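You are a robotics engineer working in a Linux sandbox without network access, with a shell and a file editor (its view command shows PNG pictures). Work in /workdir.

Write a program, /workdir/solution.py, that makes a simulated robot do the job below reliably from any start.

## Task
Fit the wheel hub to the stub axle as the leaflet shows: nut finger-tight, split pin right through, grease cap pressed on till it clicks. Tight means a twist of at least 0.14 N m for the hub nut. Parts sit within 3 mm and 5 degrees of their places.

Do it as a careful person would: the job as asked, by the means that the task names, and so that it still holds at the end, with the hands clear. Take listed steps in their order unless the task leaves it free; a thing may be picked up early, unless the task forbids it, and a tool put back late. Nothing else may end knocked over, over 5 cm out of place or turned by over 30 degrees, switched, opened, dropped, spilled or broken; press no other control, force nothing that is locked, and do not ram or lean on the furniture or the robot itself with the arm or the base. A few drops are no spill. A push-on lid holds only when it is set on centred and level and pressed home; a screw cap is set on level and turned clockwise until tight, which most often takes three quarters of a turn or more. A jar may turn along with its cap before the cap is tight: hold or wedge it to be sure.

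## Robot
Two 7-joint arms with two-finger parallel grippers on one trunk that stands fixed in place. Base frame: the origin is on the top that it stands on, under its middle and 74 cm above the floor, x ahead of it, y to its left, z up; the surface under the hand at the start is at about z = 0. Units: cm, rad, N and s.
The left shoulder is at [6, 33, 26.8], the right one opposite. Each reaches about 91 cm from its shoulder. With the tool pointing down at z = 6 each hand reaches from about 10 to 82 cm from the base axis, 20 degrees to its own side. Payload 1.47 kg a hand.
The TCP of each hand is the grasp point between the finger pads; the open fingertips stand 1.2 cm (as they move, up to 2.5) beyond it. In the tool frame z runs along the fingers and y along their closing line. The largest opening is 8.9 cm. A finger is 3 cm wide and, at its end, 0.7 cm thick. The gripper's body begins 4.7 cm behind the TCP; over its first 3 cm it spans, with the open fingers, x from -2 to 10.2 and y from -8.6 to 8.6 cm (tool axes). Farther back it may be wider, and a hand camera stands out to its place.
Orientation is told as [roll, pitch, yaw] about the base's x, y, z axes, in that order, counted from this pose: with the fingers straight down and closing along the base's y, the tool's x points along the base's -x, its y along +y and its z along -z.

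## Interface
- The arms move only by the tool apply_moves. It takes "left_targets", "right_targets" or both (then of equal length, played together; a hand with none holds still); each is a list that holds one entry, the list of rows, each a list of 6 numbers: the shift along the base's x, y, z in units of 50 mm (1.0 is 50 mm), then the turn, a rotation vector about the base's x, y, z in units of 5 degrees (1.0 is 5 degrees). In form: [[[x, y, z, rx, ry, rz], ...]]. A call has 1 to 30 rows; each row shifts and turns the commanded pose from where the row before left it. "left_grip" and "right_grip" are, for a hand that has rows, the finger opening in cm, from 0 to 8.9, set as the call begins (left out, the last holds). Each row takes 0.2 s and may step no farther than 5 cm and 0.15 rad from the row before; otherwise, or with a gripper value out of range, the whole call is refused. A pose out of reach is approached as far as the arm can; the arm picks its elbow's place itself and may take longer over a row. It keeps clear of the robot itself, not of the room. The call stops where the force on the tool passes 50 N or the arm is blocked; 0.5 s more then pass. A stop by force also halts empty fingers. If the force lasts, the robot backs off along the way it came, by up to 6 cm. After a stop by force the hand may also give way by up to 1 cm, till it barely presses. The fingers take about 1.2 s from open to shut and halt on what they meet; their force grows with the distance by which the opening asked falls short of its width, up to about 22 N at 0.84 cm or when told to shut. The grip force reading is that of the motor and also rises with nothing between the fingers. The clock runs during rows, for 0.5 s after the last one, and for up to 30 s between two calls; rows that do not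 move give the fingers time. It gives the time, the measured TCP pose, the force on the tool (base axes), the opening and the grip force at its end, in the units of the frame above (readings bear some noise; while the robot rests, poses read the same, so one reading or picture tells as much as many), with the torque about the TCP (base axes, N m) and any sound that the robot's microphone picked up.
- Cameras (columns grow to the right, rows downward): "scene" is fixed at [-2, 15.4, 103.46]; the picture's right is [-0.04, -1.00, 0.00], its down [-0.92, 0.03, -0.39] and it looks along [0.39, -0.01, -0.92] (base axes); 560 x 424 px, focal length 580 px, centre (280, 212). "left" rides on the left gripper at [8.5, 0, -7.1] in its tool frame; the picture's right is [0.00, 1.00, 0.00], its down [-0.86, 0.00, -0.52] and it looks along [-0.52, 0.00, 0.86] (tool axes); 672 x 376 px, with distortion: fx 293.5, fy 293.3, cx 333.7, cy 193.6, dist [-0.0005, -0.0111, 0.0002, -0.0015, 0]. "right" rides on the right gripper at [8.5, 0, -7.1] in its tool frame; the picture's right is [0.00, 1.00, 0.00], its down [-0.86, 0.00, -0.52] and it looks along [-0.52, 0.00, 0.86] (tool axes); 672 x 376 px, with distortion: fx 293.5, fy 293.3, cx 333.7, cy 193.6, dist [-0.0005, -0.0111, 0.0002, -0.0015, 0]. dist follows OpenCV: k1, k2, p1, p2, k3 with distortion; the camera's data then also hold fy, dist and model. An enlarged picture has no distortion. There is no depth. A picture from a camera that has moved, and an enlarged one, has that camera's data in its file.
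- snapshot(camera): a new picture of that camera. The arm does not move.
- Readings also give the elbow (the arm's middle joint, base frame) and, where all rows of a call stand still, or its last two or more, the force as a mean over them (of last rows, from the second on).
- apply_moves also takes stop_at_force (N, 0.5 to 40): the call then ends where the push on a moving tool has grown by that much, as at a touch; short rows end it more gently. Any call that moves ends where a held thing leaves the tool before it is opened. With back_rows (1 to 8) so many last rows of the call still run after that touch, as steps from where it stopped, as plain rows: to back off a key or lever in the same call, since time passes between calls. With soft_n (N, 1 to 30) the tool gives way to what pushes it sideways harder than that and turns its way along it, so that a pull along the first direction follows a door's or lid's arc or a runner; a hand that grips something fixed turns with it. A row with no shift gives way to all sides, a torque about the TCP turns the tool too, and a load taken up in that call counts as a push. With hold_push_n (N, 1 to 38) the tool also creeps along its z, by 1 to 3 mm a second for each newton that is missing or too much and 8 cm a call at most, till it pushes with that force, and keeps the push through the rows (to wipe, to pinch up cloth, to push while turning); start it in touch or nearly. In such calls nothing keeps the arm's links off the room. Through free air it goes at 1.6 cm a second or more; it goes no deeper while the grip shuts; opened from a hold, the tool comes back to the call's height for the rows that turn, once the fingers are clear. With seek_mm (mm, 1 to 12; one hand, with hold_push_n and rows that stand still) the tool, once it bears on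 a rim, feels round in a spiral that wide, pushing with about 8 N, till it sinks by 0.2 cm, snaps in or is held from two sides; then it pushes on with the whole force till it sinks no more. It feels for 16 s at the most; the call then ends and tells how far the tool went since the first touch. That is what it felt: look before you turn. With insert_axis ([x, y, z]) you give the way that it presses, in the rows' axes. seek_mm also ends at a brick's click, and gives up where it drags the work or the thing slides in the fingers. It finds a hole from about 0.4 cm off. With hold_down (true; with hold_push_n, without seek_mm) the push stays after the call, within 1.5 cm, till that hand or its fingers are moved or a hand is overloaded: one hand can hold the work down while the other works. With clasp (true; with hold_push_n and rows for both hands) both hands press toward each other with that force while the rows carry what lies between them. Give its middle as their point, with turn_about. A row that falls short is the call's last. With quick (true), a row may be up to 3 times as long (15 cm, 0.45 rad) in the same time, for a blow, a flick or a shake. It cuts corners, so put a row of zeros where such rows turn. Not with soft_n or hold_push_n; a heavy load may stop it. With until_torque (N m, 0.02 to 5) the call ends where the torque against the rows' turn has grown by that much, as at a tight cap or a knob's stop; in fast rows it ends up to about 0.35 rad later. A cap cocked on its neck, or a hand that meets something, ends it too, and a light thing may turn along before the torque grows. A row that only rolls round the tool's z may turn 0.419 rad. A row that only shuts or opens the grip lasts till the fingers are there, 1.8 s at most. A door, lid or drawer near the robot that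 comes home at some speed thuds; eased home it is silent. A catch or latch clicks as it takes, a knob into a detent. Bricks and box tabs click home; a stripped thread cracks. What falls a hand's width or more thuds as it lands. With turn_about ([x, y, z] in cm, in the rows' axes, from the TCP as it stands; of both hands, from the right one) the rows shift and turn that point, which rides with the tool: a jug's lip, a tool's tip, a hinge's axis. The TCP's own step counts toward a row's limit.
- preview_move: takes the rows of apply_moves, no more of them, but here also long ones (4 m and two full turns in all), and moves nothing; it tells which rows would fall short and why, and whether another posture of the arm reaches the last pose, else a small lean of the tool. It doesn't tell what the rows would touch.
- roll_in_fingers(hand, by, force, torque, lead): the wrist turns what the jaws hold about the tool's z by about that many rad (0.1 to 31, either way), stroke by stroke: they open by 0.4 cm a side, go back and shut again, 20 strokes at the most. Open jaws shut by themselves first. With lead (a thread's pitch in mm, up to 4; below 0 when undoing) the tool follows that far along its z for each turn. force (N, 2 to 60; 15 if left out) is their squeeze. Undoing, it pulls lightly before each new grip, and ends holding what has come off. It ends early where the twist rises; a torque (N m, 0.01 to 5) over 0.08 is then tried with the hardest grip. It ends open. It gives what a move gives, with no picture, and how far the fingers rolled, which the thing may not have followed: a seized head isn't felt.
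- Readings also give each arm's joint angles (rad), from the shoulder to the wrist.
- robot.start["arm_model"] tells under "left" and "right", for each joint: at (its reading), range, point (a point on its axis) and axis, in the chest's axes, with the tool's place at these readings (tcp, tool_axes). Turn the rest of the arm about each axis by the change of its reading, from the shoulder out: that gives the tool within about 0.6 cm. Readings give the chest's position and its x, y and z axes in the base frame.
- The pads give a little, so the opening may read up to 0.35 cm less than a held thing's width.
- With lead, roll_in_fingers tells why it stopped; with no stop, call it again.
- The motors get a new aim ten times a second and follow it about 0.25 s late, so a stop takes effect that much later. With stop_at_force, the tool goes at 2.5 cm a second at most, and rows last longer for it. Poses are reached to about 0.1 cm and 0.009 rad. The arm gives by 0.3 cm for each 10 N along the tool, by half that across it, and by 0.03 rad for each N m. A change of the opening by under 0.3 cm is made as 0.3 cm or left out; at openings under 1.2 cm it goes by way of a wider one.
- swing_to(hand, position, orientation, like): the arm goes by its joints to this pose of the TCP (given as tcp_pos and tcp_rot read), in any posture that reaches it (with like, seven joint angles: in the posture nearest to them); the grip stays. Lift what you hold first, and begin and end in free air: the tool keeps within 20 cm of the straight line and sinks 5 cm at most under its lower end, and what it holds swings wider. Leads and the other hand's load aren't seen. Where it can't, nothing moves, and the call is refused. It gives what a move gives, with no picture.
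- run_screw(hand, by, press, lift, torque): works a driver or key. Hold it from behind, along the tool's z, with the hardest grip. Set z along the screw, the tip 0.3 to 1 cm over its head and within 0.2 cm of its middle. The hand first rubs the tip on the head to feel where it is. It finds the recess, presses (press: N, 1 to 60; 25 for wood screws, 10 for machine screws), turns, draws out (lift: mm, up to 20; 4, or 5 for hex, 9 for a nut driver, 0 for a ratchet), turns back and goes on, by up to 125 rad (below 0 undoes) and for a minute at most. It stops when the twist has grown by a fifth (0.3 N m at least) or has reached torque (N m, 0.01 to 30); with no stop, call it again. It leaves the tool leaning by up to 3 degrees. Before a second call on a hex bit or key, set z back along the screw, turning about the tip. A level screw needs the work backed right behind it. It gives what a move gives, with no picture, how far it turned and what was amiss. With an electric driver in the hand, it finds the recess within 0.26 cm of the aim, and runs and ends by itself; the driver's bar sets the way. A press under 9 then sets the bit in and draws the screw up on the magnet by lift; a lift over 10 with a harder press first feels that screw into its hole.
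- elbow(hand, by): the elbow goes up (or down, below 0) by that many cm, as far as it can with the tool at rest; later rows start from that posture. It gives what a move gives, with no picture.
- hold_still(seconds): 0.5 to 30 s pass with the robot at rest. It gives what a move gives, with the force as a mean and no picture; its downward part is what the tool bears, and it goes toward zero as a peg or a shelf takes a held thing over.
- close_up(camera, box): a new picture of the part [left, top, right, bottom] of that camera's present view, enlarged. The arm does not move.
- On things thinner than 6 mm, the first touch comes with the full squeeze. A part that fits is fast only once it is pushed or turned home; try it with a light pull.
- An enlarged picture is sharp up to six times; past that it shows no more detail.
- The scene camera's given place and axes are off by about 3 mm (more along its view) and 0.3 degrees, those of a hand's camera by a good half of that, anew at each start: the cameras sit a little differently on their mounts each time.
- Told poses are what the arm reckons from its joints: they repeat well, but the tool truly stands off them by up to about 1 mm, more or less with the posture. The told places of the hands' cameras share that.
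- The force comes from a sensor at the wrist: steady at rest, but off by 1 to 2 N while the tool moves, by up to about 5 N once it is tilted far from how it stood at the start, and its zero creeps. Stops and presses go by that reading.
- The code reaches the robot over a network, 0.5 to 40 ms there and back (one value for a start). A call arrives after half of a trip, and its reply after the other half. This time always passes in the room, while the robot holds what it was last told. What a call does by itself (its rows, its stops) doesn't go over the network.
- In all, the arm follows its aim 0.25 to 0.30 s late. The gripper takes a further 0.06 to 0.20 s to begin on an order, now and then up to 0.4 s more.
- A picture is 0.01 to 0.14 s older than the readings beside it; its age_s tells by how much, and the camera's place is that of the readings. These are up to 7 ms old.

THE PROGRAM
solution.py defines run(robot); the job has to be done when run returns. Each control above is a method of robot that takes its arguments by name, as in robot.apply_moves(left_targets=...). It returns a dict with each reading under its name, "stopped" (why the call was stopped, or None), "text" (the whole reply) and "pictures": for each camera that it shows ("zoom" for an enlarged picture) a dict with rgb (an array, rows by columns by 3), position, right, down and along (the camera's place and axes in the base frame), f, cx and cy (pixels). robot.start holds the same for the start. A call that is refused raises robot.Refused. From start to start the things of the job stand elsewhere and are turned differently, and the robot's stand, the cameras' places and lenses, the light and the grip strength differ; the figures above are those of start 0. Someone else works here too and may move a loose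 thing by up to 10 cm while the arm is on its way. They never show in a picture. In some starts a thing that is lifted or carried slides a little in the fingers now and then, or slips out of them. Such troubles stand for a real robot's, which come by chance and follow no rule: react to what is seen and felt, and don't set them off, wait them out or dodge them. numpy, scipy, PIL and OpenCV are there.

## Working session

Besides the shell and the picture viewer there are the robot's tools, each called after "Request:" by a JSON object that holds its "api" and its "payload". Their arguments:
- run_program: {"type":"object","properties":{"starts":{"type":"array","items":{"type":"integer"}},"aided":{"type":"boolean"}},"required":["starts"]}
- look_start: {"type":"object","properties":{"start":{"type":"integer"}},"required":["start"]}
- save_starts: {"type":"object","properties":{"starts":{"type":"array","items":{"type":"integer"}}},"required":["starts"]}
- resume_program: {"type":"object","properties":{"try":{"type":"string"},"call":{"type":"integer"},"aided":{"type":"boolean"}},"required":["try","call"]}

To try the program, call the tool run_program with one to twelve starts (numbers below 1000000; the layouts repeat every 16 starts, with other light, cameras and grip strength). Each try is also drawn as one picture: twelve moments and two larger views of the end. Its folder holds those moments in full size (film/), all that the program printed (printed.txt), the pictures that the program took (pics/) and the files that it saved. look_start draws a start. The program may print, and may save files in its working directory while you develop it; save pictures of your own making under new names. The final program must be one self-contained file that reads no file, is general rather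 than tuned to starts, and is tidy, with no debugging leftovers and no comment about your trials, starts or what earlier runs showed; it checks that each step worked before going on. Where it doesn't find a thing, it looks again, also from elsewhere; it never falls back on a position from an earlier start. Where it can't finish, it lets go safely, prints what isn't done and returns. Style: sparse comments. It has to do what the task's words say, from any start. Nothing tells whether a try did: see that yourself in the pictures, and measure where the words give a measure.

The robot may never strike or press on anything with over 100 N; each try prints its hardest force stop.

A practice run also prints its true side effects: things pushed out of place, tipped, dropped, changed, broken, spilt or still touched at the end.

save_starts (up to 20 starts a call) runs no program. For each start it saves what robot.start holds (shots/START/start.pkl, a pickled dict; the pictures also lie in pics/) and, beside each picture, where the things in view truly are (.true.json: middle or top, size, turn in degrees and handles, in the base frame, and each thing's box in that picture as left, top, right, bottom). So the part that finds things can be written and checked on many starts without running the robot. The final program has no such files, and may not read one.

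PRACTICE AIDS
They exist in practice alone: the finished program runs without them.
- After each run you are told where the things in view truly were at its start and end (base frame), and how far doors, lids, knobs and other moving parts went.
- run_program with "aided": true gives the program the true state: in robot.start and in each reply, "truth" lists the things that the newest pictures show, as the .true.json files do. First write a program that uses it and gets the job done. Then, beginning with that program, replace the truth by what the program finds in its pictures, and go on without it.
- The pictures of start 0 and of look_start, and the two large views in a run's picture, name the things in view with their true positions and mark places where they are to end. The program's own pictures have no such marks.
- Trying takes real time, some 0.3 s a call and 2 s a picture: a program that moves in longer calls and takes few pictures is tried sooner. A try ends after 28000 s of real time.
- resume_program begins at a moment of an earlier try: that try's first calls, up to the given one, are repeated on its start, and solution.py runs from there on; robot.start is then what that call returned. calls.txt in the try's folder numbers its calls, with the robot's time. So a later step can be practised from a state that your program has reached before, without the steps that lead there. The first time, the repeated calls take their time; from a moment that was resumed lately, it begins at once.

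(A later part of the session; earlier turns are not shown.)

```bash
cd /workdir && cat src/d_stray.py src/e_room.py src/f_arm.py
```

```text
# ---------------------------------------------------------------- parts that lie any way up

def contour(kind, towards, count=None):
    """The edges that show from that direction, both in the part's own frame."""
    if kind is PIN:
        side = 0.15 * unit(np.cross([1, 0, 0], towards))
        legs = [[(0.55, 0, 0.15) + way * side, (3.5, 0, 0.15) + way * side] for way in (1, -1)]
        return circles(PIN.rims, count=count) + segments(legs, 0.25 if count else 0.08)
    if kind is NUT:
        face, edges = kind.height * (towards[2] > 0), []
        for a, b in polygon([1.37 * heading(k * PI / 3) for k in range(6)]):
            shows = (a + b) @ towards > 0
            edges += polygon([a, b, b + UP, a + UP]) if shows else [(a + face * UP, b + face * UP)]
        return circles([(0.825, face, 0)], count=count) + segments(edges, 0.35 if count else 0.1)
    facing, rise = bearing(towards), towards[2] / (flat(towards) + 1e-9)
    upper = [(radius, z) for radius, z, side in kind.rims if side == 0]
    lower = kind.underside or [(radius, kind.height - z) for radius, z in upper]
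    corners = np.array([(0, 0), *kind.profile, (0, kind.height)])
    steps = np.diff(corners, axis=0)
    shows_from = steps[:, 0] * rise / np.maximum(steps[:, 1], 1e-6)
    outline = Outline(np.zeros((0, 3)), np.zeros((0, 3)))
    if abs(rise) > 0.2:
        outline += circles([(radius, z, 0) for radius, z in (upper if rise > 0 else lower)], count=count)
    for (radius, z), below, above, limits in zip(corners[1:], steps, steps[1:], zip(shows_from, shows_from[1:])):
        rim = circles([(radius, z, 0)], facing, count)
        if below[0] * above[1] > below[1] * above[0]:
            outline += rim.pick(rim.points @ heading(facing) > radius * min(limits))
        if above[1] > 0.4 and abs(limits[1]) < 0.9:
            sides = [heading(facing + way * np.arccos(limits[1])) for way in (1, -1)]
            outline += segments([[radius * out + z * UP, (radius + above[0]) * out + (z + above[1]) * UP] for out in sides],
                                0.35 if count else 0.1)
    return outline


def attitudes(kind):
    """A fair sample of the ways in which the part can lie."""
    if kind is PIN:
        return [turned(UP * yaw) @ turned([0, pitch, 0])
                for yaw, pitch in product(np.arange(0, 2 * PI, 0.08), (0, 0.25, -0.25))]
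    tilts = np.linspace(0, PI, 15)[:None if kind.underside else 8]
    return [turned(tilt * heading(way)) @ turned(UP * (way + spin))
            for tilt, spin in product(tilts, np.arange(4 if kind is NUT else 1) * PI / 12)
            for way in np.linspace(0, 2 * PI, 1 + int(27 * np.sin(tilt)), endpoint=False)]


def fit_stray(views, kind, place, span, grounds, solids):
    """The part in whatever pose fits the views best, within span of the place and a little above one of the grounds."""
    first, centre, hull = views[0], kind.centre, kind.hull
    solids, tinted = [solid for solid in solids if solid.distance(at_height(place, 5)[None])[0] < span + 8], {}
    for view in views:
        colours = np.dstack([view.tint, view.light])
        mask = (np.clip(colours, *kind.colour) == colours).all(-1) & ~view.bare
        tinted[view] = ndimage.maximum_filter(mask, int(0.5 * view.scale(place)) + 1).astype(np.float32)

    def seen(view, foot, axes, count=None):
        return contour(kind, (view.place - foot - axes @ centre) @ axes, count)

    def colour(view, outline, feet, axes):
        return view.lookup(tinted[view], feet[:, None] + outline.points[::5] @ axes.T).mean(1) ** 0.5

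    def score(view, feet, axes, width):
        outline = seen(view, feet.mean(0), axes, 20)
        crosswise = Outline(outline.points, np.cross(outline.tangents, (view.place - feet.mean(0)) @ axes))
        edges = search(view, outline, feet, width, axes) - 0.6 * search(view, crosswise, feet, width, axes)
        return edges * colour(view, outline, feet, axes)

    def free(feet, axes):
        clear = feet[:, 2] + (hull @ axes[2]).min() > -0.4
        for solid in solids:
            clear &= solid.distance(feet + axes @ centre) > -0.35
        return feet[clear]

    guesses = []
    for axes, ground in product(attitudes(kind), grounds):
        feet = lattice(at_height(place - axes @ centre, ground - (hull @ axes[2]).min()), span, 0.2)
        feet = free(feet[colour(first, seen(first, feet.mean(0), axes, 20), feet, axes) > 0.6], axes)
        if len(feet):
            scores = score(first, feet, axes, 0.12)
            guesses.append((scores.max(), feet[scores.argmax()], axes))
    starts = []
    for _, foot, axes in sorted(guesses, key=lambda guess: -guess[0])[:150]:
        ray = unit(first.place - foot)
        feet = free(np.vstack([lattice(foot + 0.15 * step * ray, 0.12, 0.12) for step in range(-16, 17)]), axes)
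        scores = sum(score(view, feet, axes, 0.1) for view in views)
        starts.append((scores.max(), feet[scores.argmax()], axes))
    things = [Thing(kind, place)]
    for _, foot, axes in sorted(starts, key=lambda start: -start[0])[:12]:
        for reaches in ((0.2, 0.12), (0.08, 0.05, 0.03)):
            sights = [(view, seen(view, foot, axes)) for view in views]
            pose = partial(displaced, foot, axes, centre)
            foot, axes = pose(fit(sights, pose, [0.3, 0.3, 0.3, 0.15, 0.15, 0.15], reaches))
        quality = np.mean([sharpness(view, outline, foot, axes) * colour(view, outline, foot[None], axes)[0]
                           for view, outline in sights])
        if clearance(foot + hull @ axes.T, solids) > -0.75:
            things.append(Thing.posed(kind, foot, axes, quality))
    return max(things, key=lambda thing: thing.quality)


def displaced(foot, axes, about, by):
    moved = turned(by[3:]) @ axes
    return foot + by[:3] + (axes - moved) @ about, moved




# ---------------------------------------------------------------- what is in the way

@dataclass
class Solid:
    """A convex body: all that lies behind its planes."""
    normals: np.ndarray
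    offsets: np.ndarray

    def distance(self, points):
        return (points @ self.normals.T - self.offsets).max(-1)

    def hit_by(self, origin, rays, margin, within=np.inf):
        slopes = rays @ self.normals.T
        lengths = (self.offsets + margin - self.normals @ origin) / np.where(slopes == 0, 1e-9, slopes)
        return np.where(slopes < 0, lengths, 0).max(1) < np.where(slopes < 0, within, lengths).min(1)

    def hides(self, origin, points):
        return self.hit_by(origin, points - origin, 0, 0.995)


def upright(centre, reaches, top, bottom=-1.0, yaw=0.0):
    """An upright prism whose sides, evenly turned, lie that far from the centre."""
    sides = np.array([heading(yaw + 2 * PI * k / len(reaches)) for k in range(len(reaches))])
    return Solid(np.vstack([sides, UP, -UP]), np.r_[sides @ centre + reaches, top, -bottom])


def column(centre, radius, top, bottom=-1.0):
    return upright(centre, [radius] * 12, top, bottom)


def solids_of(thing):
    foot, top = thing.foot, thing.foot[2] + thing.kind.height
    if thing.kind is not HUB:
        return [column(thing.middle, thing.radius, top)]
    studs = [column(foot + STUD_CIRCLE * heading(thing.yaw + k * PI / 4), 0.75, top, foot[2] + 3) for k in (1, 3, 5, 7)]
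    return [column(foot, 2.7, top), column(foot, HUB.radius, foot[2] + 3.15, foot[2] + 2.5), *studs]


def leaflet_solid(middle, facing):
    ahead, across = heading(facing), heading(facing + PI / 2)
    slope = np.arctan2(LEAFLET_HALF_DEPTH, LEAFLET_HEIGHT)
    faces = [side * ahead * np.cos(slope) + UP * np.sin(slope) for side in (1, -1)]
    normals = np.array(faces + [across, -across, UP, -UP])
    reaches = [LEAFLET_HALF_DEPTH * np.cos(slope)] * 2 + [LEAFLET_HALF_WIDTH] * 2 + [LEAFLET_HEIGHT, -1.0]
    return Solid(normals, normals @ middle + reaches + 1.2)


CAMERA_MAST = column(np.zeros(3), 2.5, 110)
MAST_FITTINGS = [column(np.zeros(3), 5.0, 6), upright(np.zeros(3), [7.3, 4.5, 11, 4.5], 13, 9)]


def block(xs, ys, zs):
    return np.stack(np.meshgrid(xs, ys, zs), -1).reshape(-1, 3)


HAND_BODY = np.vstack([block(np.linspace(-2.1, 2.1, 4), np.linspace(-5, 5, 9), [-4.6]),
                       block(np.linspace(-3.3, 3.3, 4), np.linspace(-5.2, 5.2, 7), [-8, -11.5, -15]),
                       block([-5.8, 5.5], [-1.7, 0, 1.7], [-8, -12]),
                       block([7.3, 9.2, 11], np.linspace(-3, 3, 5), [-6.5, -9.8]),
                       block([-5, 0, 5], [-5, 0, 5], [-17, -21])])
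FINGER_THICKNESS = [(0.0, 0.7), (0.8, 0.7), (1.3, 1.4), (2.6, 1.7), (4.0, 2.0)]


def hand_points(openings):
    """Points on the hand, in its own frame, with the fingers at each of the openings."""
    points = [HAND_BODY]
    for opening in openings:
        for above, thickness in FINGER_THICKNESS:
            across = opening / 2 + np.linspace(0, thickness, 3)
            points.append(block(np.linspace(-1.5, 1.5, 5), np.r_[across, -across], [tip_reach(opening) - above]))
        root, knuckle = (opening / 2 + 2, tip_reach(opening) - 4), (5.7 + 0.35 * opening, -3.3 - 0.37 * opening)
        points += [block([-0.8, 0.8], [-y, y], [z]) for y, z in np.linspace(root, knuckle, 5)[1:]]
    return np.vstack(points)


def clearance(points, solids):
    return min((solid.distance(points).min() for solid in solids), default=np.inf)


def unexplained(view, solids):
    """Patches on the bench that none of the solids accounts for, each as its middle and its size in cm."""
    odd = ~view.bare[::2, ::2]
    rows, columns = np.nonzero(odd)
    rays = view.rays(2 * np.c_[columns, rows])
    odd[rows, columns] = ~np.any([solid.hit_by(view.place, rays, 0.4) for solid in solids], axis=0)
    labels, count = ndimage.label(ndimage.binary_dilation(odd), np.ones((3, 3)))
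    patches = []
    for label in range(1, count + 1):
        patch = labels == label
        pixels = 2.0 * np.argwhere(patch & odd)[:, ::-1]
        if len(pixels) < 5 or not view.holds(pixels, 3).all():
            continue
        places = view.onto(pixels, 1.0)
        middle = (places.min(0) + places.max(0)) / 2
        size = np.linalg.norm(places - middle, axis=1).max()
        around = view.bare[::2, ::2][ndimage.binary_dilation(patch, iterations=2) & ~patch]
        if 0.5 < size < 16 and view.scale(middle) > 3.5 and around.mean() > 0.25:
            patches.append((middle, size))
    return patches

# ---------------------------------------------------------------- the arms

ROW_SHIFT, ROW_TURN = 5.0, np.radians(5)
SHOULDER_HEIGHT, WRIST_BACK, WRIST_OFFSET, WRIST_RANGE = 26.8, 24.7, 7.6, 2.9
UPPER_ARM, FOREARM = np.array([29.3, 5.25]), np.array([34.25, 7.75])
STRETCH, LINK_RADIUS, ELBOW_FOLDED = (10.5, 63.5), 5.5, 3.12
WIDE_OPEN, MILD_LEAN = 8.9, 0.4


def steps_between(start, start_axes, end, end_axes, step):
    shift, turn = end - start, turn_between(start_axes, end_axes)
    count = int(max(1, np.ceil(np.linalg.norm(shift) / step), np.ceil(np.linalg.norm(turn) / 0.14)))
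    return [np.r_[shift, turn] / count] * count


class Arm:
    """One arm with its camera. It keeps track of the commanded pose, which the rows build on."""

    def __init__(self, robot, side):
        self.robot, self.side = robot, side
        self.base = np.array([6.0, 33.0 if side == "left" else -33.0, 0.0])
        self.mirror = np.array([-1, 1, -1, 1, -1, 1, -1]) if side == "left" else np.ones(7)
        self.readings = robot.start
        self.aim, self.aim_axes = self.position, self.axes
        self.lens = robot.start["pictures"][side]
        place, axes = camera_pose(self.lens)
        self.mount = self.axes.T @ (place - self.position), self.axes.T @ axes
        self.mount_error = np.zeros(6)
        self.bench = bench_tint(self.lens["rgb"])
        self.home = self.base + 25 * heading(bearing(self.position - self.base)) + 60 * UP
        self.axle, self.clicks = None, 0

    def reading(self, name):
        return np.array(self.readings[f"{self.side}_{name}"], float)

    @property
    def position(self):
        return self.reading("tcp_pos")

    @property
    def axes(self):
        return Rotation.from_euler("xyz", self.reading("tcp_rot")).as_matrix() @ TOOL_DOWN

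    @property
    def opening(self):
        return float(self.reading("opening"))

    @property
    def stopped(self):
        return self.readings.get("stopped")

    def play(self, steps, grip=None, **options):
        """Plays steps (shift in cm, turn in rad); tells whether they ran through."""
        if grip is not None:
            options[f"{self.side}_grip"] = float(np.clip(grip, 0, WIDE_OPEN))
        for first in range(0, len(steps), 30):
            part = np.array(steps[first:first + 30], float)
            rows = (part / np.repeat([ROW_SHIFT, ROW_TURN], 3)).tolist()
            self.readings = self.robot.apply_moves(**{f"{self.side}_targets": [rows]}, **options)
            self.clicks += any(sound in self.readings["text"] for sound in ("snap", "click"))
            start, shift = self.aim, part[:, :3].sum(0)
            self.aim = start + shift
            for step in part:
                self.aim_axes = turned(step[3:]) @ self.aim_axes
            if self.stopped or "hold_push_n" in options or not self.at(self.aim, self.aim_axes, 0.5):
                if "on the row's line" in (self.stopped or "") and shift.any():
                    self.aim = start + shift * ((self.position - start) @ shift) / (shift @ shift)
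                if not self.at(self.aim, self.aim_axes, 0.25):
                    self.aim = self.position
                if not self.at(self.position, self.aim_axes, 0.25):
                    self.aim_axes = self.axes
                if "left the tool" in (self.stopped or ""):
                    raise Dropped("a part slipped out of the fingers")
                return False
        return True

    def at(self, position, axes, within):
        turn = np.linalg.norm(turn_between(self.axes, axes))
        return np.linalg.norm(self.position - position) < within and turn < within / 12

    def move(self, position=None, axes=None, grip=None, step=3.0, **options):
        """Goes in a straight line; tells whether it got there."""
        end = self.aim if position is None else position, self.aim_axes if axes is None else axes
        return self.play(steps_between(self.aim, self.aim_axes, *end, step), grip, **options)

    def trim(self):
        """In free air: makes up for what the measured pose lacks of the aim; tells whether it is there."""
        position, axes = self.aim, self.aim_axes
        if self.at(position, axes, 0.07):
            return True
        self.aim, self.aim_axes = self.position, self.axes
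        return self.move(position, axes)

    def shift(self, by, **options):
        return self.move(self.aim + by, **options)

    def roll(self, angle, step=0.4, rise=0.0, **options):
        count = int(max(1, np.ceil(abs(angle) / step)))
        return self.play([np.array([0, 0, rise, 0, 0, angle]) / count] * count, **options)

    def grip(self, opening):
        self.play([np.zeros(6)], opening)

    def polar(self, position, axes):
        """A pose as the wrist's azimuth, distance and height about the arm's base, its roll and the tool's lean."""
        wrist = position - WRIST_BACK * axes[:, 2] - self.base
        yaw, lean = yaw_and_lean(axes)
        return np.array([bearing(wrist), flat(wrist), wrist[2], wrap(bearing(wrist) - yaw - PI), lean])

    def from_polar(self, azimuth, distance, height, roll, lean):
        axes = tool_axes(azimuth - roll - PI, lean)
        return self.base + distance * heading(azimuth) + height * UP + WRIST_BACK * axes[:, 2], axes

    def posture(self, position, axes):
        """Joint angles for the pose with the arm in one upright plane, points along the arm, and its stretch."""
        down = axes[:, 2]
        hand = position - WRIST_BACK * down - self.base
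        a, b = np.linalg.norm(UPPER_ARM), np.linalg.norm(FOREARM)
        offset = unit(np.cross(down, np.cross(heading(bearing(hand)), down)))
        for _ in range(6):
            wrist = hand - WRIST_OFFSET * offset
            ahead, out, up = heading(bearing(wrist)), flat(wrist), wrist[2] - SHOULDER_HEIGHT
            stretch = np.hypot(out, up)
            d = np.clip(stretch, b - a + 0.1, a + b - 0.1)
            rake = np.arctan2(out, up) - np.arccos((a * a + d * d - b * b) / (2 * a * d))
            shoulder = rake - bearing(UPPER_ARM)
            elbow = np.arccos((a * a + b * b - d * d) / (2 * a * b)) - bearing(UPPER_ARM) - bearing(FOREARM)
            forearm = ahead * np.sin(elbow - shoulder) - UP * np.cos(elbow - shoulder)
            offset = unit(offset + 0.9 * unit(forearm - (forearm @ down) * down))
        roll = self.polar(position, axes)[3]
        joints = np.array([bearing(wrist), shoulder, 0, PI - elbow,
                           angle_about(forearm, np.cross(UP, ahead), np.cross(offset, down)),
                           np.arctan2(forearm @ offset, forearm @ down), roll + wrap(angle_about(down, offset, axes[:, 0]) - roll)])
        corners = np.array([SHOULDER_HEIGHT * UP, (SHOULDER_HEIGHT + a * np.cos(rake)) * UP + a * np.sin(rake) * ahead, wrist, hand])
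        links = self.base + np.linspace(corners[:-1], corners[1:], 8).reshape(-1, 3)
        return joints * self.mirror, links, stretch * (1 if hand @ ahead > 0 else -1)

    def can_take(self, position, axes):
        """Whether the pose is in reach, with the wrist off its stops and not stretched out straight."""
        joints, _, stretch = self.posture(position, axes)
        roll = max(abs(joints[6]), abs(self.polar(position, axes)[3]))
        return STRETCH[0] < stretch < STRETCH[1] and roll <= WRIST_RANGE and abs(joints[4]) < 1.4 and joints[5] > 0.15

    def strain(self, position, axes):
        """What speaks against the posture: a wrist stretched out straight, an elbow folded tight."""
        joints = self.posture(position, axes)[0]
        leans = flat(axes[:, 2]) > 0.05
        return 5 * max(0, 0.55 - joints[5]) * leans + 3 * max(0, joints[3] - 2.88) + 25 * max(0, joints[3] - ELBOW_FOLDED)

    def clearance(self, position, axes, points, solids):
        """The least gap between the solids and the arm, or the points that ride with its tool."""
        joints, links, _ = self.posture(position, axes)
        own_base = column(self.base, 6.8, SHOULDER_HEIGHT + 6)
        gap = min(clearance(position + points @ axes.T, solids + [own_base]), clearance(links, solids) - LINK_RADIUS)
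        if joints[3] > ELBOW_FOLDED:
            swung_out = np.array([self.base + turned(UP * turn) @ (links[1] - self.base) for turn in (-0.8, -0.4, 0.4, 0.8)])
            gap = min(gap, clearance(swung_out, solids) - LINK_RADIUS - 3)
        return gap

    def solids(self):
        """This arm as something that the other has to keep clear of."""
        return [column(self.base, 12.5, 60), column(self.position, 11.0, 110, self.position[2] - 3)]

    def arc(self, position, axes, height):
        """Poses round the arm's base, at that height, from over the present pose to over the given one."""
        (yaw, lean), (end_yaw, end_lean) = yaw_and_lean(self.aim_axes), yaw_and_lean(axes)
        stops = [self.polar(at_height(place, height), tool_axes(*angles)) for place, angles in (
            (self.aim, (yaw, lean)), (self.aim, (yaw, np.clip(lean, -MILD_LEAN, MILD_LEAN))),
            (position, (end_yaw, np.clip(end_lean, -MILD_LEAN, MILD_LEAN))), (position, (end_yaw, end_lean)))]
        way = [stops[0]]
        for start, end in zip(stops, stops[1:]):
            change = np.abs(end - start)
            turn = abs((end - start) @ [1, 0, 0, -1, 0]) + change[4]
            length = np.hypot(change[0] * max(start[1], end[1]), change[1])
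            way += list(np.linspace(start, end, int(np.ceil(max(length / 3.5, turn / 0.13) - 1e-3)) + 1)[1:])
        way = np.array(way + [stops[-1]] * (len(way) == 1))
        ceiling = SHOULDER_HEIGHT + np.sqrt(np.maximum((STRETCH[1] - 1) ** 2 - (way[:, 1] - WRIST_OFFSET) ** 2, 0))
        ends = [self.polar(self.aim, self.aim_axes)[2], self.polar(position, axes)[2]]
        way[:, 2] = np.minimum(way[:, 2], np.maximum(ceiling, min(ends)))
        return [self.from_polar(*values) for values in way]

    def follow(self, poses, **options):
        poses = [(self.aim, self.aim_axes)] + poses
        return self.play([step for a, b in zip(poses, poses[1:]) for step in steps_between(*a, *b, 4.5)], **options)

    def swing(self, position, axes):
        """Goes there by the joints, ending with the arm in one upright plane; tells whether it got there."""
        try:
            self.readings = self.robot.swing_to(
                hand=self.side, position=position.tolist(), like=self.posture(position, axes)[0].tolist(),
                orientation=Rotation.from_matrix(axes @ TOOL_DOWN).as_euler("xyz").tolist())
        except self.robot.Refused:
            return False
        there = self.at(position, axes, 0.4)
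        self.aim, self.aim_axes = (position, axes) if there else (self.position, self.axes)
        return there and not self.stopped

    def straighten(self):
        """Brings the elbow back into the arm's plane and the wrist off its stop, where they have strayed."""
        pose = self.polar(self.aim, self.aim_axes)
        strays = np.abs(self.reading("joint angles") - self.posture(self.aim, self.aim_axes)[0])
        if abs(pose[4]) < MILD_LEAN + 0.05 and (strays[2] > 0.2 or strays[6] > 0.5):
            pose[3] = np.clip(pose[3], -WRIST_RANGE, WRIST_RANGE)
            self.swing(*self.from_polar(*pose))

    def outward_yaw(self, point):
        """The yaw that puts the camera on the far side of the point, with the wrist in the middle of its range."""
        return bearing(point - self.base) + PI

    def holding(self):
        return self.opening > 0.5 and self.reading("finger_force") > 1.0

    def view(self, picture):
        pose = self.position + self.axes @ self.mount[0], self.axes @ self.mount[1]
        return View(picture, pose, self.mount_error, self.bench)

    def snapshot(self):
        return self.view(self.robot.snapshot(camera=self.side)["pictures"][self.side])

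    def close_up(self, point, half):
        """An enlarged picture that shows at least half cm round the point."""
        whole = self.view(self.lens)
        halves = whole.size / 2 * np.clip(half * whole.scale(point) / (whole.size[1] / 2), 1 / 6, 1)
        middle = np.clip(whole.project(point), halves, whole.size - halves)
        box = np.round(np.r_[middle - halves, middle + halves]).astype(int).tolist()
        return self.view(self.robot.close_up(camera=self.side, box=box)["pictures"]["zoom"])
```

```bash
cd /workdir && cat src/g_bench.py
```

```text
# ---------------------------------------------------------------- getting about and finding things

class Bench:
    """What is known of the bench, and the ways of the arms over it."""

    def __init__(self, robot):
        self.arms = [Arm(robot, side) for side in ("left", "right")]
        self.axle, self.hole = None, 0.0
        self.room, self.stack, self.rest = [CAMERA_MAST], [], []
        self.rest_pose, self.bare_spots = None, []
        self.loose, self.to_fit, self.fitted = {}, list(ORDER), []
        self.load = np.zeros((0, 3))

    def other(self, arm):
        return self.arms[arm is self.arms[0]]

    def loose_solids(self, without=None, under=np.inf):
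        things = [thing for thing in self.loose.values() if thing is not without and thing.foot[2] < under]
        return [solid for thing in things for solid in solids_of(thing)]

    def obstacles(self, arm, without=None):
        rest = self.rest if without is None or without.foot[2] < RIB_TOP / 2 else []
        return self.room + self.stack + self.loose_solids(without) + rest + self.other(arm).solids()

    def travel(self, position, axes, grip=None):
        """Goes to a height where the way is clear, round to the pose, and down on it."""
        arm = self.arm
        solids = self.obstacles(arm)
        points = np.vstack([hand_points([arm.opening, grip or arm.opening]), self.load])
        for _ in range(2):
            way = self.plan_way(position, axes, points, solids)
            there = abs(way[0][0][2] - arm.aim[2]) < 0.1 or arm.move(at_height(arm.aim, way[0][0][2]))
            if there and arm.follow(way[1:], grip=grip):
                arm.straighten()
                if arm.at(position, axes, 0.07) or arm.move(position, axes) and arm.trim():
                    return
            self.get_free()
        raise HeldUp(f"the {arm.side} arm was held up on its way")

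    def plan_way(self, position, axes, points, solids):
        arm = self.arm
        level, best = max(arm.aim[2], position[2]), (-np.inf, None)
        for height in np.r_[np.arange(level, max(level + 1, 42), 3.0), np.arange(level - 3, 14, -3.0)]:
            way = arm.arc(position, axes, height)
            gap = min(arm.clearance(*pose, points, solids) for pose in way[int(height >= level):])
            if gap > best[0] + 0.2:
                best = gap, way
            if gap > 1.5:
                break
        return best[1]

    def get_free(self):
        """After a hold-up: rises, draws away from the other arm, sets the tool more upright and the arm in its plane."""
        arm = self.arm
        yaw, lean = yaw_and_lean(arm.aim_axes)
        arm.move(at_height(arm.aim, max(arm.aim[2], min(arm.aim[2] + 6, 24))), tool_axes(yaw, np.clip(lean, -0.2, 0.2)))
        away = at_height(arm.aim - self.other(arm).base, 0)
        if flat(away) < 25:
            arm.shift(10 * unit(away) + max(0, 22 - arm.aim[2]) * UP, stop_at_force=10)
        pose = arm.polar(arm.aim, tool_axes(*np.clip(yaw_and_lean(arm.aim_axes), [-9, -0.2], [9, 0.2])))
        pose[3] = np.clip(pose[3], -WRIST_RANGE + 0.2, WRIST_RANGE - 0.2)
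        arm.swing(*arm.from_polar(*pose))

    def park(self):
        self.travel(self.arm.home, tool_axes(self.arm.outward_yaw(self.arm.home)))

    def use(self, arm):
        """Hands the work over to that arm."""
        if arm is not self.arm:
            self.park()
            self.arm = arm
        if arm.axle is None:
            arm.straighten()
            self.calibrate()

    def find_fixtures(self):
        """Draws both arms back, then finds the axle, the leaflet and the wall."""
        for arm in self.arms:
            arm.move(arm.home)
        views = []
        for yaw, lean in ((0, 0), (0, -0.3), (0.6, -0.1), (-0.6, -0.1)):
            for arm in self.arms:
                if views[1:] and not arm.move(arm.home, tool_axes(yaw, lean)):
                    arm.swing(arm.home, tool_axes(yaw, lean))
                views.append(arm.snapshot())
            if self.find_axle(views[-2:]) and self.find_leaflet(views):
                break
        else:
            raise Trouble("the stub axle and its leaflet were not found")
        spots = lattice(np.array([42.0, 0, 0]), (32, 72), 4.0)
        around = spots[:, None] + circles([(4, 0, 0)], count=8).points
        self.bare_spots = spots[np.any([view.lookup(view.bare, around).mean(1) > 0.7 for view in views], axis=0)]
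        before = self.axle + 10 * heading(self.hole + PI / 2)
        self.arm = min(self.arms, key=lambda arm: flat(before - arm.base))
        self.use(self.arm)

    def find_axle(self, views):
        for guess in plate_candidates(views):
            if self.axle is None:
                _, arm = max(zip(views, self.arms), key=lambda pair: pair[0].prospect(guess))
                foot, hole, quality = fit_axle(arm.close_up(guess + 5 * UP, 11), guess)
                if quality > 0.5:
                    self.axle, self.hole = foot, hole
        return self.axle is not None

    def find_leaflet(self, views):
        """Also settles the way of the pin: from the right, as one faces the leaflet."""
        middle, facing, quality = fit_leaflet(views, self.axle)
        if quality < 0.12:
            return False
        self.hole = facing - PI / 2 + wrap(self.hole - facing + PI / 2, PI)
        out = heading(self.hole + PI / 2)
        back_edge = min(np.percentile(view.onto(np.argwhere(view.bare)[:, ::-1], 0) @ out, 0.5) for view in views[:2])
        wall = np.clip(back_edge, middle @ out - 20, middle @ out - LEAFLET_HALF_DEPTH)
        self.room += [leaflet_solid(middle, facing), Solid(out[None], np.array([wall + 1]))]
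        return True

    def calibrate(self):
        """Looks at the axle from several sides to learn where it is for this arm and how the camera sits."""
        arm, views = self.arm, []
        for roll, height in ((0.0, 23), (1.9, 17.5), (0.8, 22), (0.0, 17.5), (-1.9, 17.5), (-0.8, 22)):
            self.travel(self.axle + height * UP, tool_axes(arm.outward_yaw(self.axle) - roll), WIDE_OPEN)
            views.append(arm.close_up(self.axle + 8 * UP, 5.5))
        covered_by = [(radius, thing.foot[2] + z, side) for thing in self.fitted if thing.kind is not PIN
                      for radius, z, side in thing.kind.rims][-4:]
        axle = adjust(views, self.axle, self.hole, covered_by)[1]
        axle[2] = self.touch(axle + AXLE_TOP * UP) - AXLE_TOP
        arm.mount_error, arm.axle, turn = adjust(views, axle, self.hole, covered_by)
        self.axle, self.hole = at_height(arm.axle, 0), self.hole + turn
        self.stack[:4] = [upright(self.axle, [6.0] * 4, 1.2, yaw=self.hole),
                          upright(self.axle, [4.6, 5.0] * 2, 4.3, yaw=self.hole),
                          column(self.axle, 1.4, 9.0), column(self.axle, 0.9, AXLE_TOP)]
        arm.shift(3 * UP, grip=WIDE_OPEN)

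    def touch(self, point):
        """The height at which the shut fingertips meet something at about that point."""
        arm = self.arm
        yaw = yaw_and_lean(arm.aim_axes)[0]
        arm.move(at_height(point, max(arm.aim[2], point[2] + 5)), tool_axes(yaw))
        arm.grip(0)
        arm.move(point + (tip_reach(0) + 0.7) * UP)
        if arm.shift(-1.4 * UP, step=0.1, stop_at_force=2.5):
            raise Trouble("nothing was felt under the fingertips")
        return arm.position[2] - tip_reach(0)

    def viewpoints(self, near):
        """Places to look from: over where a thing was, over the axle, then along the bench with either arm."""
        along, out = heading(self.hole), heading(self.hole + PI / 2)
        first = self.arm
        if near is not None:
            for roll in (0.0, 2.0, -2.0):
                yaw = first.outward_yaw(near) - roll
                yield first, at_height(near - 5 * heading(yaw), 27), tool_axes(yaw)
        for arm in (first, self.other(first)):
            for place in (0 * UP, 22 * along + 8 * out, -22 * along + 8 * out, 42 * along + 10 * out, -42 * along + 10 * out):
                for roll in (-2.36, -0.79, 0.79, 2.36):
                    yield arm, self.axle + place + 33 * UP, tool_axes(arm.outward_yaw(self.axle + place) - roll)

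    def tour(self, near):
        """Takes a hand to one viewpoint after another."""
        points = hand_points([WIDE_OPEN])
        for arm, position, axes in self.viewpoints(near):
            if arm.can_take(position, axes) and arm.clearance(position, axes, points, self.obstacles(arm)) > 1:
                try:
                    self.use(arm)
                    self.travel(position, axes, WIDE_OPEN)
                except Trouble:
                    continue
                yield

    def find_parts(self):
        for _ in self.tour(None):
            self.look_round()
            if len(self.loose) == len(ORDER):
                break

    def odd_patches(self, also_known):
        known = self.room[:-1] + MAST_FITTINGS + self.stack + self.loose_solids() + also_known
        return unexplained(self.arm.snapshot(), known + [column(arm.base, 7.0, 30) for arm in self.arms])

    def look_round(self):
        """Takes a close look at everything in view that is not known yet."""
        for middle, size in self.odd_patches(self.rest if WASHER in self.loose and PIN in self.loose else []):
            view = self.arm.close_up(middle, size + 2.5)
            self.note_rest(view)
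            things = [recognise(view, kind, middle, size + 1.5) for kind in self.to_fit]
            taken = []
            for thing in sorted(things, key=lambda thing: -thing.quality):
                taken_up = any(flat(thing.middle - other.middle) < max(thing.radius, other.radius) for other in taken)
                if thing.quality > 0.42 and not taken_up:
                    taken.append(thing)
                    self.note(thing)

    def note(self, thing):
        for other in list(self.loose.values()):
            if other.kind is not thing.kind and flat(thing.middle - other.middle) < max(thing.radius, other.radius):
                if other.quality > thing.quality:
                    return
                del self.loose[other.kind]
        if thing.kind not in self.loose or thing.quality > self.loose[thing.kind].quality - 0.15:
            self.loose[thing.kind] = thing

    def note_rest(self, view):
        blue = ndimage.binary_opening(view.blue, iterations=2)
        if blue.sum() > 500:
            places = view.onto(np.argwhere(blue)[::5, ::-1], 0.6)
            middle, sides, degrees = cv2.minAreaRect(places[:, :2].astype(np.float32))
            if 9 < max(sides) < 12:
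                middle, yaw = at_height(middle, 0), np.radians(degrees) + PI / 2 * (sides[1] > sides[0])
                self.rest, self.rest_pose = [upright(middle, [4.9, 2.3] * 2, RIB_TOP, yaw=yaw)], (middle, heading(yaw))
```

```bash
cd /workdir && cat src/h_job.py
```

```text
# ---------------------------------------------------------------- taking and holding

FINGER_HALF_WIDTH, PALM, HOVER, LOOK_HEIGHT = 1.5, 4.4, 7.0, 19.0


@dataclass
class Grasp:
    """A way to take a part; turn counts from the part's yaw where that matters, shift goes towards the camera."""
    kind: Kind
    arm: Arm
    turn: float
    lean: float = 0.0
    shift: float = 0.0
    by_wall = False

    @property
    def width(self):
        return self.kind.squeeze or self.kind.width

    @property
    def opening(self):
        return self.kind.width + (1.2 if self.kind.radius < 2.6 or self.kind is HUB else 1.5)

    @property
    def on_ground(self):
        return self.kind.tips[0] == 0 and not self.by_wall

    def yaw(self, thing):
        return self.turn + (thing.yaw if self.kind.marks else 0)

    def slant(self):
        """How much higher than their lowest corner the fingertips cross the part."""
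        return (FINGER_HALF_WIDTH + self.shift * np.sign(self.lean)) * abs(np.sin(self.lean))

    def pose(self, thing):
        axes = tool_axes(self.yaw(thing), self.lean)
        crossing = thing.foot + (self.kind.tips[0] + self.slant()) * UP
        return crossing + axes @ [self.shift, 0, -tip_reach(self.width)], axes

    def resembles(self, other):
        return self.arm is other.arm and self.lean == other.lean and abs(wrap(self.turn - other.turn)) < 0.6


class WallGrasp(Grasp):
    """For a bearing with its small end up, whose cone slips out of a grip across it: one finger's corner goes into the bore.

    Here shift, 1 or -1, tells on which side the wall is taken."""
    by_wall, width, opening = True, 0.78, 1.9

    def pose(self, thing):
        out, way = self.shift * heading(self.turn + PI / 2), np.sign(self.lean)
        axes = turned(0.14 * np.cross(out, UP)) @ tool_axes(self.turn, self.lean)
        bore = 1.345 if self.kind is LARGE else 0.9
        corner = thing.centre + bore * out - 0.26 * way * heading(self.turn) + (self.kind.height / 2 - 0.62) * UP
        return corner - axes @ [way * FINGER_HALF_WIDTH, -self.shift * self.width / 2, tip_reach(self.width)], axes


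def grasps(arm, kind):
    """The ways to take such a part, each with what speaks against it."""
    if kind is PIN:
        ways = [(turn, lean * way, 1.25 * way) for turn, way in ((0, 1), (PI, -1)) for lean in (0, -0.15, -0.3)]
    else:
        turns = np.arange(0, 2 * PI, PI / 2 if kind is HUB else PI / 36)
        shifts = (0,) if kind is HUB else (0, 0.4, 0.8, -0.4, -0.8)
        ways = product(turns, (0, 0.1, 0.2, 0.3, 0.4, -0.12), shifts)
    for way in ways:
        grasp = Grasp(kind, arm, *way)
        if kind.tips[0] + grasp.slant() <= kind.tips[1]:
            askew = abs(wrap(grasp.turn, PI / 3)) if kind is NUT else 0.1 * grasp.turn if kind is PIN else 0
            yield 8 * abs(grasp.lean) + (kind is not PIN) * abs(grasp.shift) + 6 * askew + 6 * (kind is LARGE), grasp
    if kind is LARGE:
        for way in product(np.arange(0, 2 * PI, PI / 18), (-0.65, 0.65), (1, -1)):
            yield 2.0 * (way[1] > 0), WallGrasp(kind, arm, *way)


@dataclass
class Hold:
    """How a part sits in the hand: its foot and its axes in the tool's frame."""
    grasp: Grasp
    offset: np.ndarray
    axes: np.ndarray

    @property
    def kind(self):
        return self.grasp.kind

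    def foot(self, arm):
        return arm.position + arm.axes @ self.offset

    def tool_pose(self, foot, yaw):
        """Where the tool has to be for the part to stand upright there."""
        axes = turned(UP * yaw) @ self.axes.T
        return foot - axes @ self.offset, axes

    def points(self):
        return self.offset + self.kind.hull @ self.axes.T


def refine(view, kind, foot, axes, frame, spread, shape=np.eye(3), hidden_by=None):
    """Fits the part's pose; spread bounds its shifts and tilts along the frame's axes and its turn about its own."""
    outline = kind.outline(view, foot, axes)
    outline = Outline(outline.points @ shape, outline.tangents @ shape)
    if hidden_by:
        outline = outline.pick(~hidden_by.hides(view.place, foot + outline.points @ axes.T))

    def pose(v):
        return foot + frame @ v[:3], turned(frame[:, :2] @ v[3:5]) @ axes @ turned(UP * v[5])

    fitted = pose(fit([(view, outline)], pose, np.maximum(spread, 1e-4)))
    return sharpness(view, outline, *fitted), *fitted


def best(fits):
    return max(fits, key=lambda entry: entry[0])


def measure_hold(arm, view, hold):
    """The hold as the picture shows it now, or None where the part does not show between the fingers."""
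    kind, foot, axes = hold.kind, hold.foot(arm), arm.axes @ hold.axes
    ahead, across, down = arm.axes.T
    squash = arm.opening / kind.width if kind.squeeze else 1
    shape = hold.axes.T @ np.diag([1, squash, 1]) @ hold.axes
    rims = kind.outline(view, foot, axes) if kind is PIN else circles(kind.rims, bearing((view.place - foot) @ axes))
    rims = Outline(rims.points @ shape, rims.tangents @ shape)

    def attempt(along, sink, pitch, tilt):
        pitched, found = turned(across * pitch) @ axes, foot
        for span, step in ((along, 0.1), (0.1, 0.03)):
            feet = lattice(found, (span, min(span, sink)), step, ahead, down)
            found = feet[search(view, rims, feet, 0.6 * step, pitched).argmax()]
        if kind.marks:
            turns = np.linspace(-0.2, 0.2, 21) if kind in (PIN, HUB) else np.arange(-0.5, 0.5, 0.03) * kind.period
            pitched = max((pitched @ turned(UP * turn) for turn in turns),
                          key=lambda turn: search(view, kind.marks, [found], 0.04, turn)[0])
        spread = [along, 0.06, max(sink, 0.02), 0, tilt, 0.1 * bool(kind.marks)]
        return refine(view, kind, found, pitched, arm.axes, spread, shape)

    if hold.grasp.by_wall:
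        feet = [place_rims(view, kind.rims, foot - sag * UP, 0.6) for sag in (0, 0.2)]
        quality, foot, axes = best(refine(view, kind, foot, axes, np.eye(3), [0.2, 0.2, 0.08, 0.04, 0.04, 0]) for foot in feet)
    else:
        as_taken = attempt(1.2 if kind is PIN else 0.2, 0, 0, 0.005)
        slid = best(attempt(1.2, 1.0, pitch, 0.1) for pitch in (0, 0.15, -0.15, 0.35, -0.35))
        quality, foot, axes = slid if slid[0] > as_taken[0] + 0.12 else as_taken
    return Hold(hold.grasp, arm.axes.T @ (foot - arm.position), arm.axes.T @ axes) if quality > 0.3 else None


class Handling(Bench):
    """Taking parts up, carrying them and putting them down."""

    def __init__(self, robot):
        super().__init__(robot)
        self.way_back, self.last_seen = None, None

    def plan_grasp(self, thing, tried):
        """The best way to take the thing with either arm, if there is room for one."""
        kind, ways = thing.kind, []
        for arm in self.arms:
            outward = arm.outward_yaw(thing.foot)
            for cost, grasp in grasps(arm, kind):
                roll = abs(wrap(outward - grasp.yaw(thing)))
                cost += 0.15 * roll + sum(3 * grasp.resembles(other) + 0.7 * (other.arm is arm) for other in tried)
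                ways.append((cost + (0 if arm is self.arm else 4 if arm.axle is not None else 5), grasp))
        solids = {arm: self.obstacles(arm, thing) for arm in self.arms}
        if self.arm.position[2] < 50:
            solids[self.other(self.arm)][-1] = column(self.arm.home, 11.0, 110, 57)
        least, chosen = np.inf, None
        for cost, grasp in sorted(ways, key=lambda way: way[0]):
            if cost >= least:
                break
            arm, (position, axes) = grasp.arm, grasp.pose(thing)
            hover = position - HOVER * axes[:, 2]
            if not (arm.can_take(position, axes) and arm.can_take(hover, axes)):
                continue
            cost += arm.strain(position, axes)
            points, crowding = hand_points([grasp.opening, grasp.width]), 0
            cost += np.clip(-3 * clearance(position + points @ axes.T, MAST_FITTINGS), 0, 6)
            for place in (position, (position + hover) / 2, hover, hover + 4 * UP, hover + 8 * UP):
                gap = arm.clearance(place, axes, points, solids[arm])
                crowding = max(crowding, np.interp(gap, [-0.6, 0, 0.3, 0.8, 2], [30, 8, 3, 0.8, 0], left=np.inf))
                if cost + crowding >= least:
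                    break
            else:
                least, chosen = cost + crowding, grasp
        return chosen

    def approach(self, kind, tried):
        """Brings the open hand over the part and looks at it closely; gives the part and the grasp."""
        for _ in range(4):
            thing = self.loose[kind]
            grasp = self.plan_grasp(thing, tried)
            if grasp is None:
                break
            tried.append(grasp)
            self.use(grasp.arm)
            position, axes = grasp.pose(thing)
            self.travel(position - HOVER * axes[:, 2], axes, grasp.opening)
            view = self.arm.close_up(thing.middle + kind.height * 0.6 * UP, max(thing.radius, 2) + 1.3)
            seen = recognise(view, kind, thing.foot, 1.4, 0.02 if kind is PIN else 0.15)
            if seen.quality < 0.35:
                break
            if kind.marks:
                seen.yaw = thing.yaw + wrap(seen.yaw - thing.yaw, kind.period)
            self.loose[kind] = seen
            if flat(seen.foot - thing.foot) < 0.6 and abs(seen.yaw - thing.yaw) < 0.2:
                return seen, grasp
            tried.pop()
        self.last_seen = self.loose.pop(kind).middle
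        raise Trouble(f"the {kind.name} cannot be taken where it was seen")

    def pick(self, kind, tried):
        """Takes the part off the bench; low parts are taken with the fingertips felt down to the ground."""
        thing, grasp = self.approach(kind, tried)
        arm = self.arm
        position, axes = grasp.pose(thing)
        down, draw_in = axes[:, 2], tip_reach(grasp.width) - tip_reach(grasp.opening)
        if not arm.move(position - (HOVER - 1) * down, axes):
            raise Trouble(f"the hand could not get at the {kind.name}")
        feel = (draw_in + 0.45) * grasp.on_ground
        through = (arm.move(position - 0.8 * down, step=0.5, stop_at_force=5) and arm.trim()
                   and arm.move(position + feel * down, step=0.12, stop_at_force=2.5))
        short = (position - arm.position) @ down + draw_in * grasp.on_ground
        self.last_seen = None
        del self.loose[kind]
        if not through and (not arm.stopped or short > (0.35 if feel else 0.2)):
            arm.shift(-HOVER * down)
            raise Trouble(f"the hand could not get at the {kind.name}")
        if not through:
            arm.shift(-max(draw_in + 0.04, 0) * down * (kind is not PIN))
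            thing.foot[2] += short * abs(down[2]) * grasp.on_ground
        elif feel:
            arm.move(position)
        hold = self.take_hold(thing, grasp)
        self.way_back = arm.aim, arm.aim_axes, grasp.opening
        if not arm.shift(-HOVER * down, step=1.5):
            raise Trouble(f"the {kind.name} could not be lifted")
        return hold

    def take_hold(self, thing, grasp):
        arm, kind = self.arm, thing.kind
        arm.grip(kind.squeeze)
        if not arm.holding() or not -0.8 < arm.opening - grasp.width < 0.5:
            arm.grip(grasp.opening)
            arm.shift(-HOVER * arm.aim_axes[:, 2])
            raise Trouble(f"the fingers missed the {kind.name}")
        offset = arm.axes.T @ (thing.foot - arm.position) * [1, grasp.by_wall, 1]
        axes = turned(thing.tilt) @ turned(UP * (thing.yaw if kind.marks else grasp.yaw(thing)))
        hold = Hold(grasp, offset, arm.axes.T @ axes)
        self.load = hold.points()
        return hold

    def put_back(self):
        """Sets down what the hand holds, where it came from if that can be reached, and lets go."""
        arm = self.arm
        with suppress(Dropped):
            arm.play([np.zeros(6)] * 6)
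            if arm.holding():
                opening = arm.opening + 1.2
                if self.way_back:
                    position, axes, opening = self.way_back
                    try:
                        self.travel(position - HOVER * axes[:, 2], axes)
                    except HeldUp:
                        position = at_height(arm.aim, 2.5)
                    arm.move(position, step=0.3, stop_at_force=3)
                arm.grip(opening)
                arm.shift(-HOVER * arm.aim_axes[:, 2])
        self.way_back, self.load = None, np.zeros((0, 3))

    def check_hold(self, hold):
        arm, kind = self.arm, hold.kind
        if arm.holding():
            centre = hold.foot(arm) + arm.axes @ hold.axes @ [EYE_TO_MIDDLE * (kind is PIN), 0, kind.height * 0.6]
            hold = measure_hold(arm, arm.close_up(centre, max(kind.radius, 2.0) + 0.8), hold)
            if hold:
                return hold
        raise Trouble(f"the {kind.name} is not in the hand as it should be")

    def line_up(self, hold, foot, yaw):
        """Measures the part in the hand and sets it upright there, until no more than a small move is left."""
        for _ in range(3):
            hold = self.check_hold(hold)
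            position, axes = hold.tool_pose(foot, yaw)
            close = self.arm.at(position, axes, 0.4)
            self.arm.move(position, axes, step=0.5)
            if close:
                break
        self.arm.trim()
        return hold

    def awkwardness(self, position, axes):
        """What speaks against that pose of the hand near the axle."""
        arm = self.arm
        gap = arm.clearance(at_height(position, 11), axes, hand_points([6.0]), self.room)
        roll = abs(arm.posture(position, axes)[0][6])
        return 0.3 * roll + arm.strain(position, axes) + max(0, 2 - gap) + 50 * (not arm.can_take(position, axes))

    def bring(self, hold, place, yaws):
        """Brings the part to place(yaw) at the best of the yaws and measures it there; gives the hold and the yaw."""
        yaw = min(yaws, key=lambda yaw: yaws[yaw] + self.awkwardness(*hold.tool_pose(place(yaw), yaw)))
        self.travel(*hold.tool_pose(place(yaw), yaw))
        return self.line_up(hold, place(yaw), yaw), yaw

    def let_go(self, hold):
        self.arm.grip(min(hold.grasp.opening, hold.kind.width + 0.9))
        self.way_back, self.load = None, np.zeros((0, 3))
        self.arm.move(at_height(self.arm.aim, LOOK_HEIGHT), step=1.5)
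```

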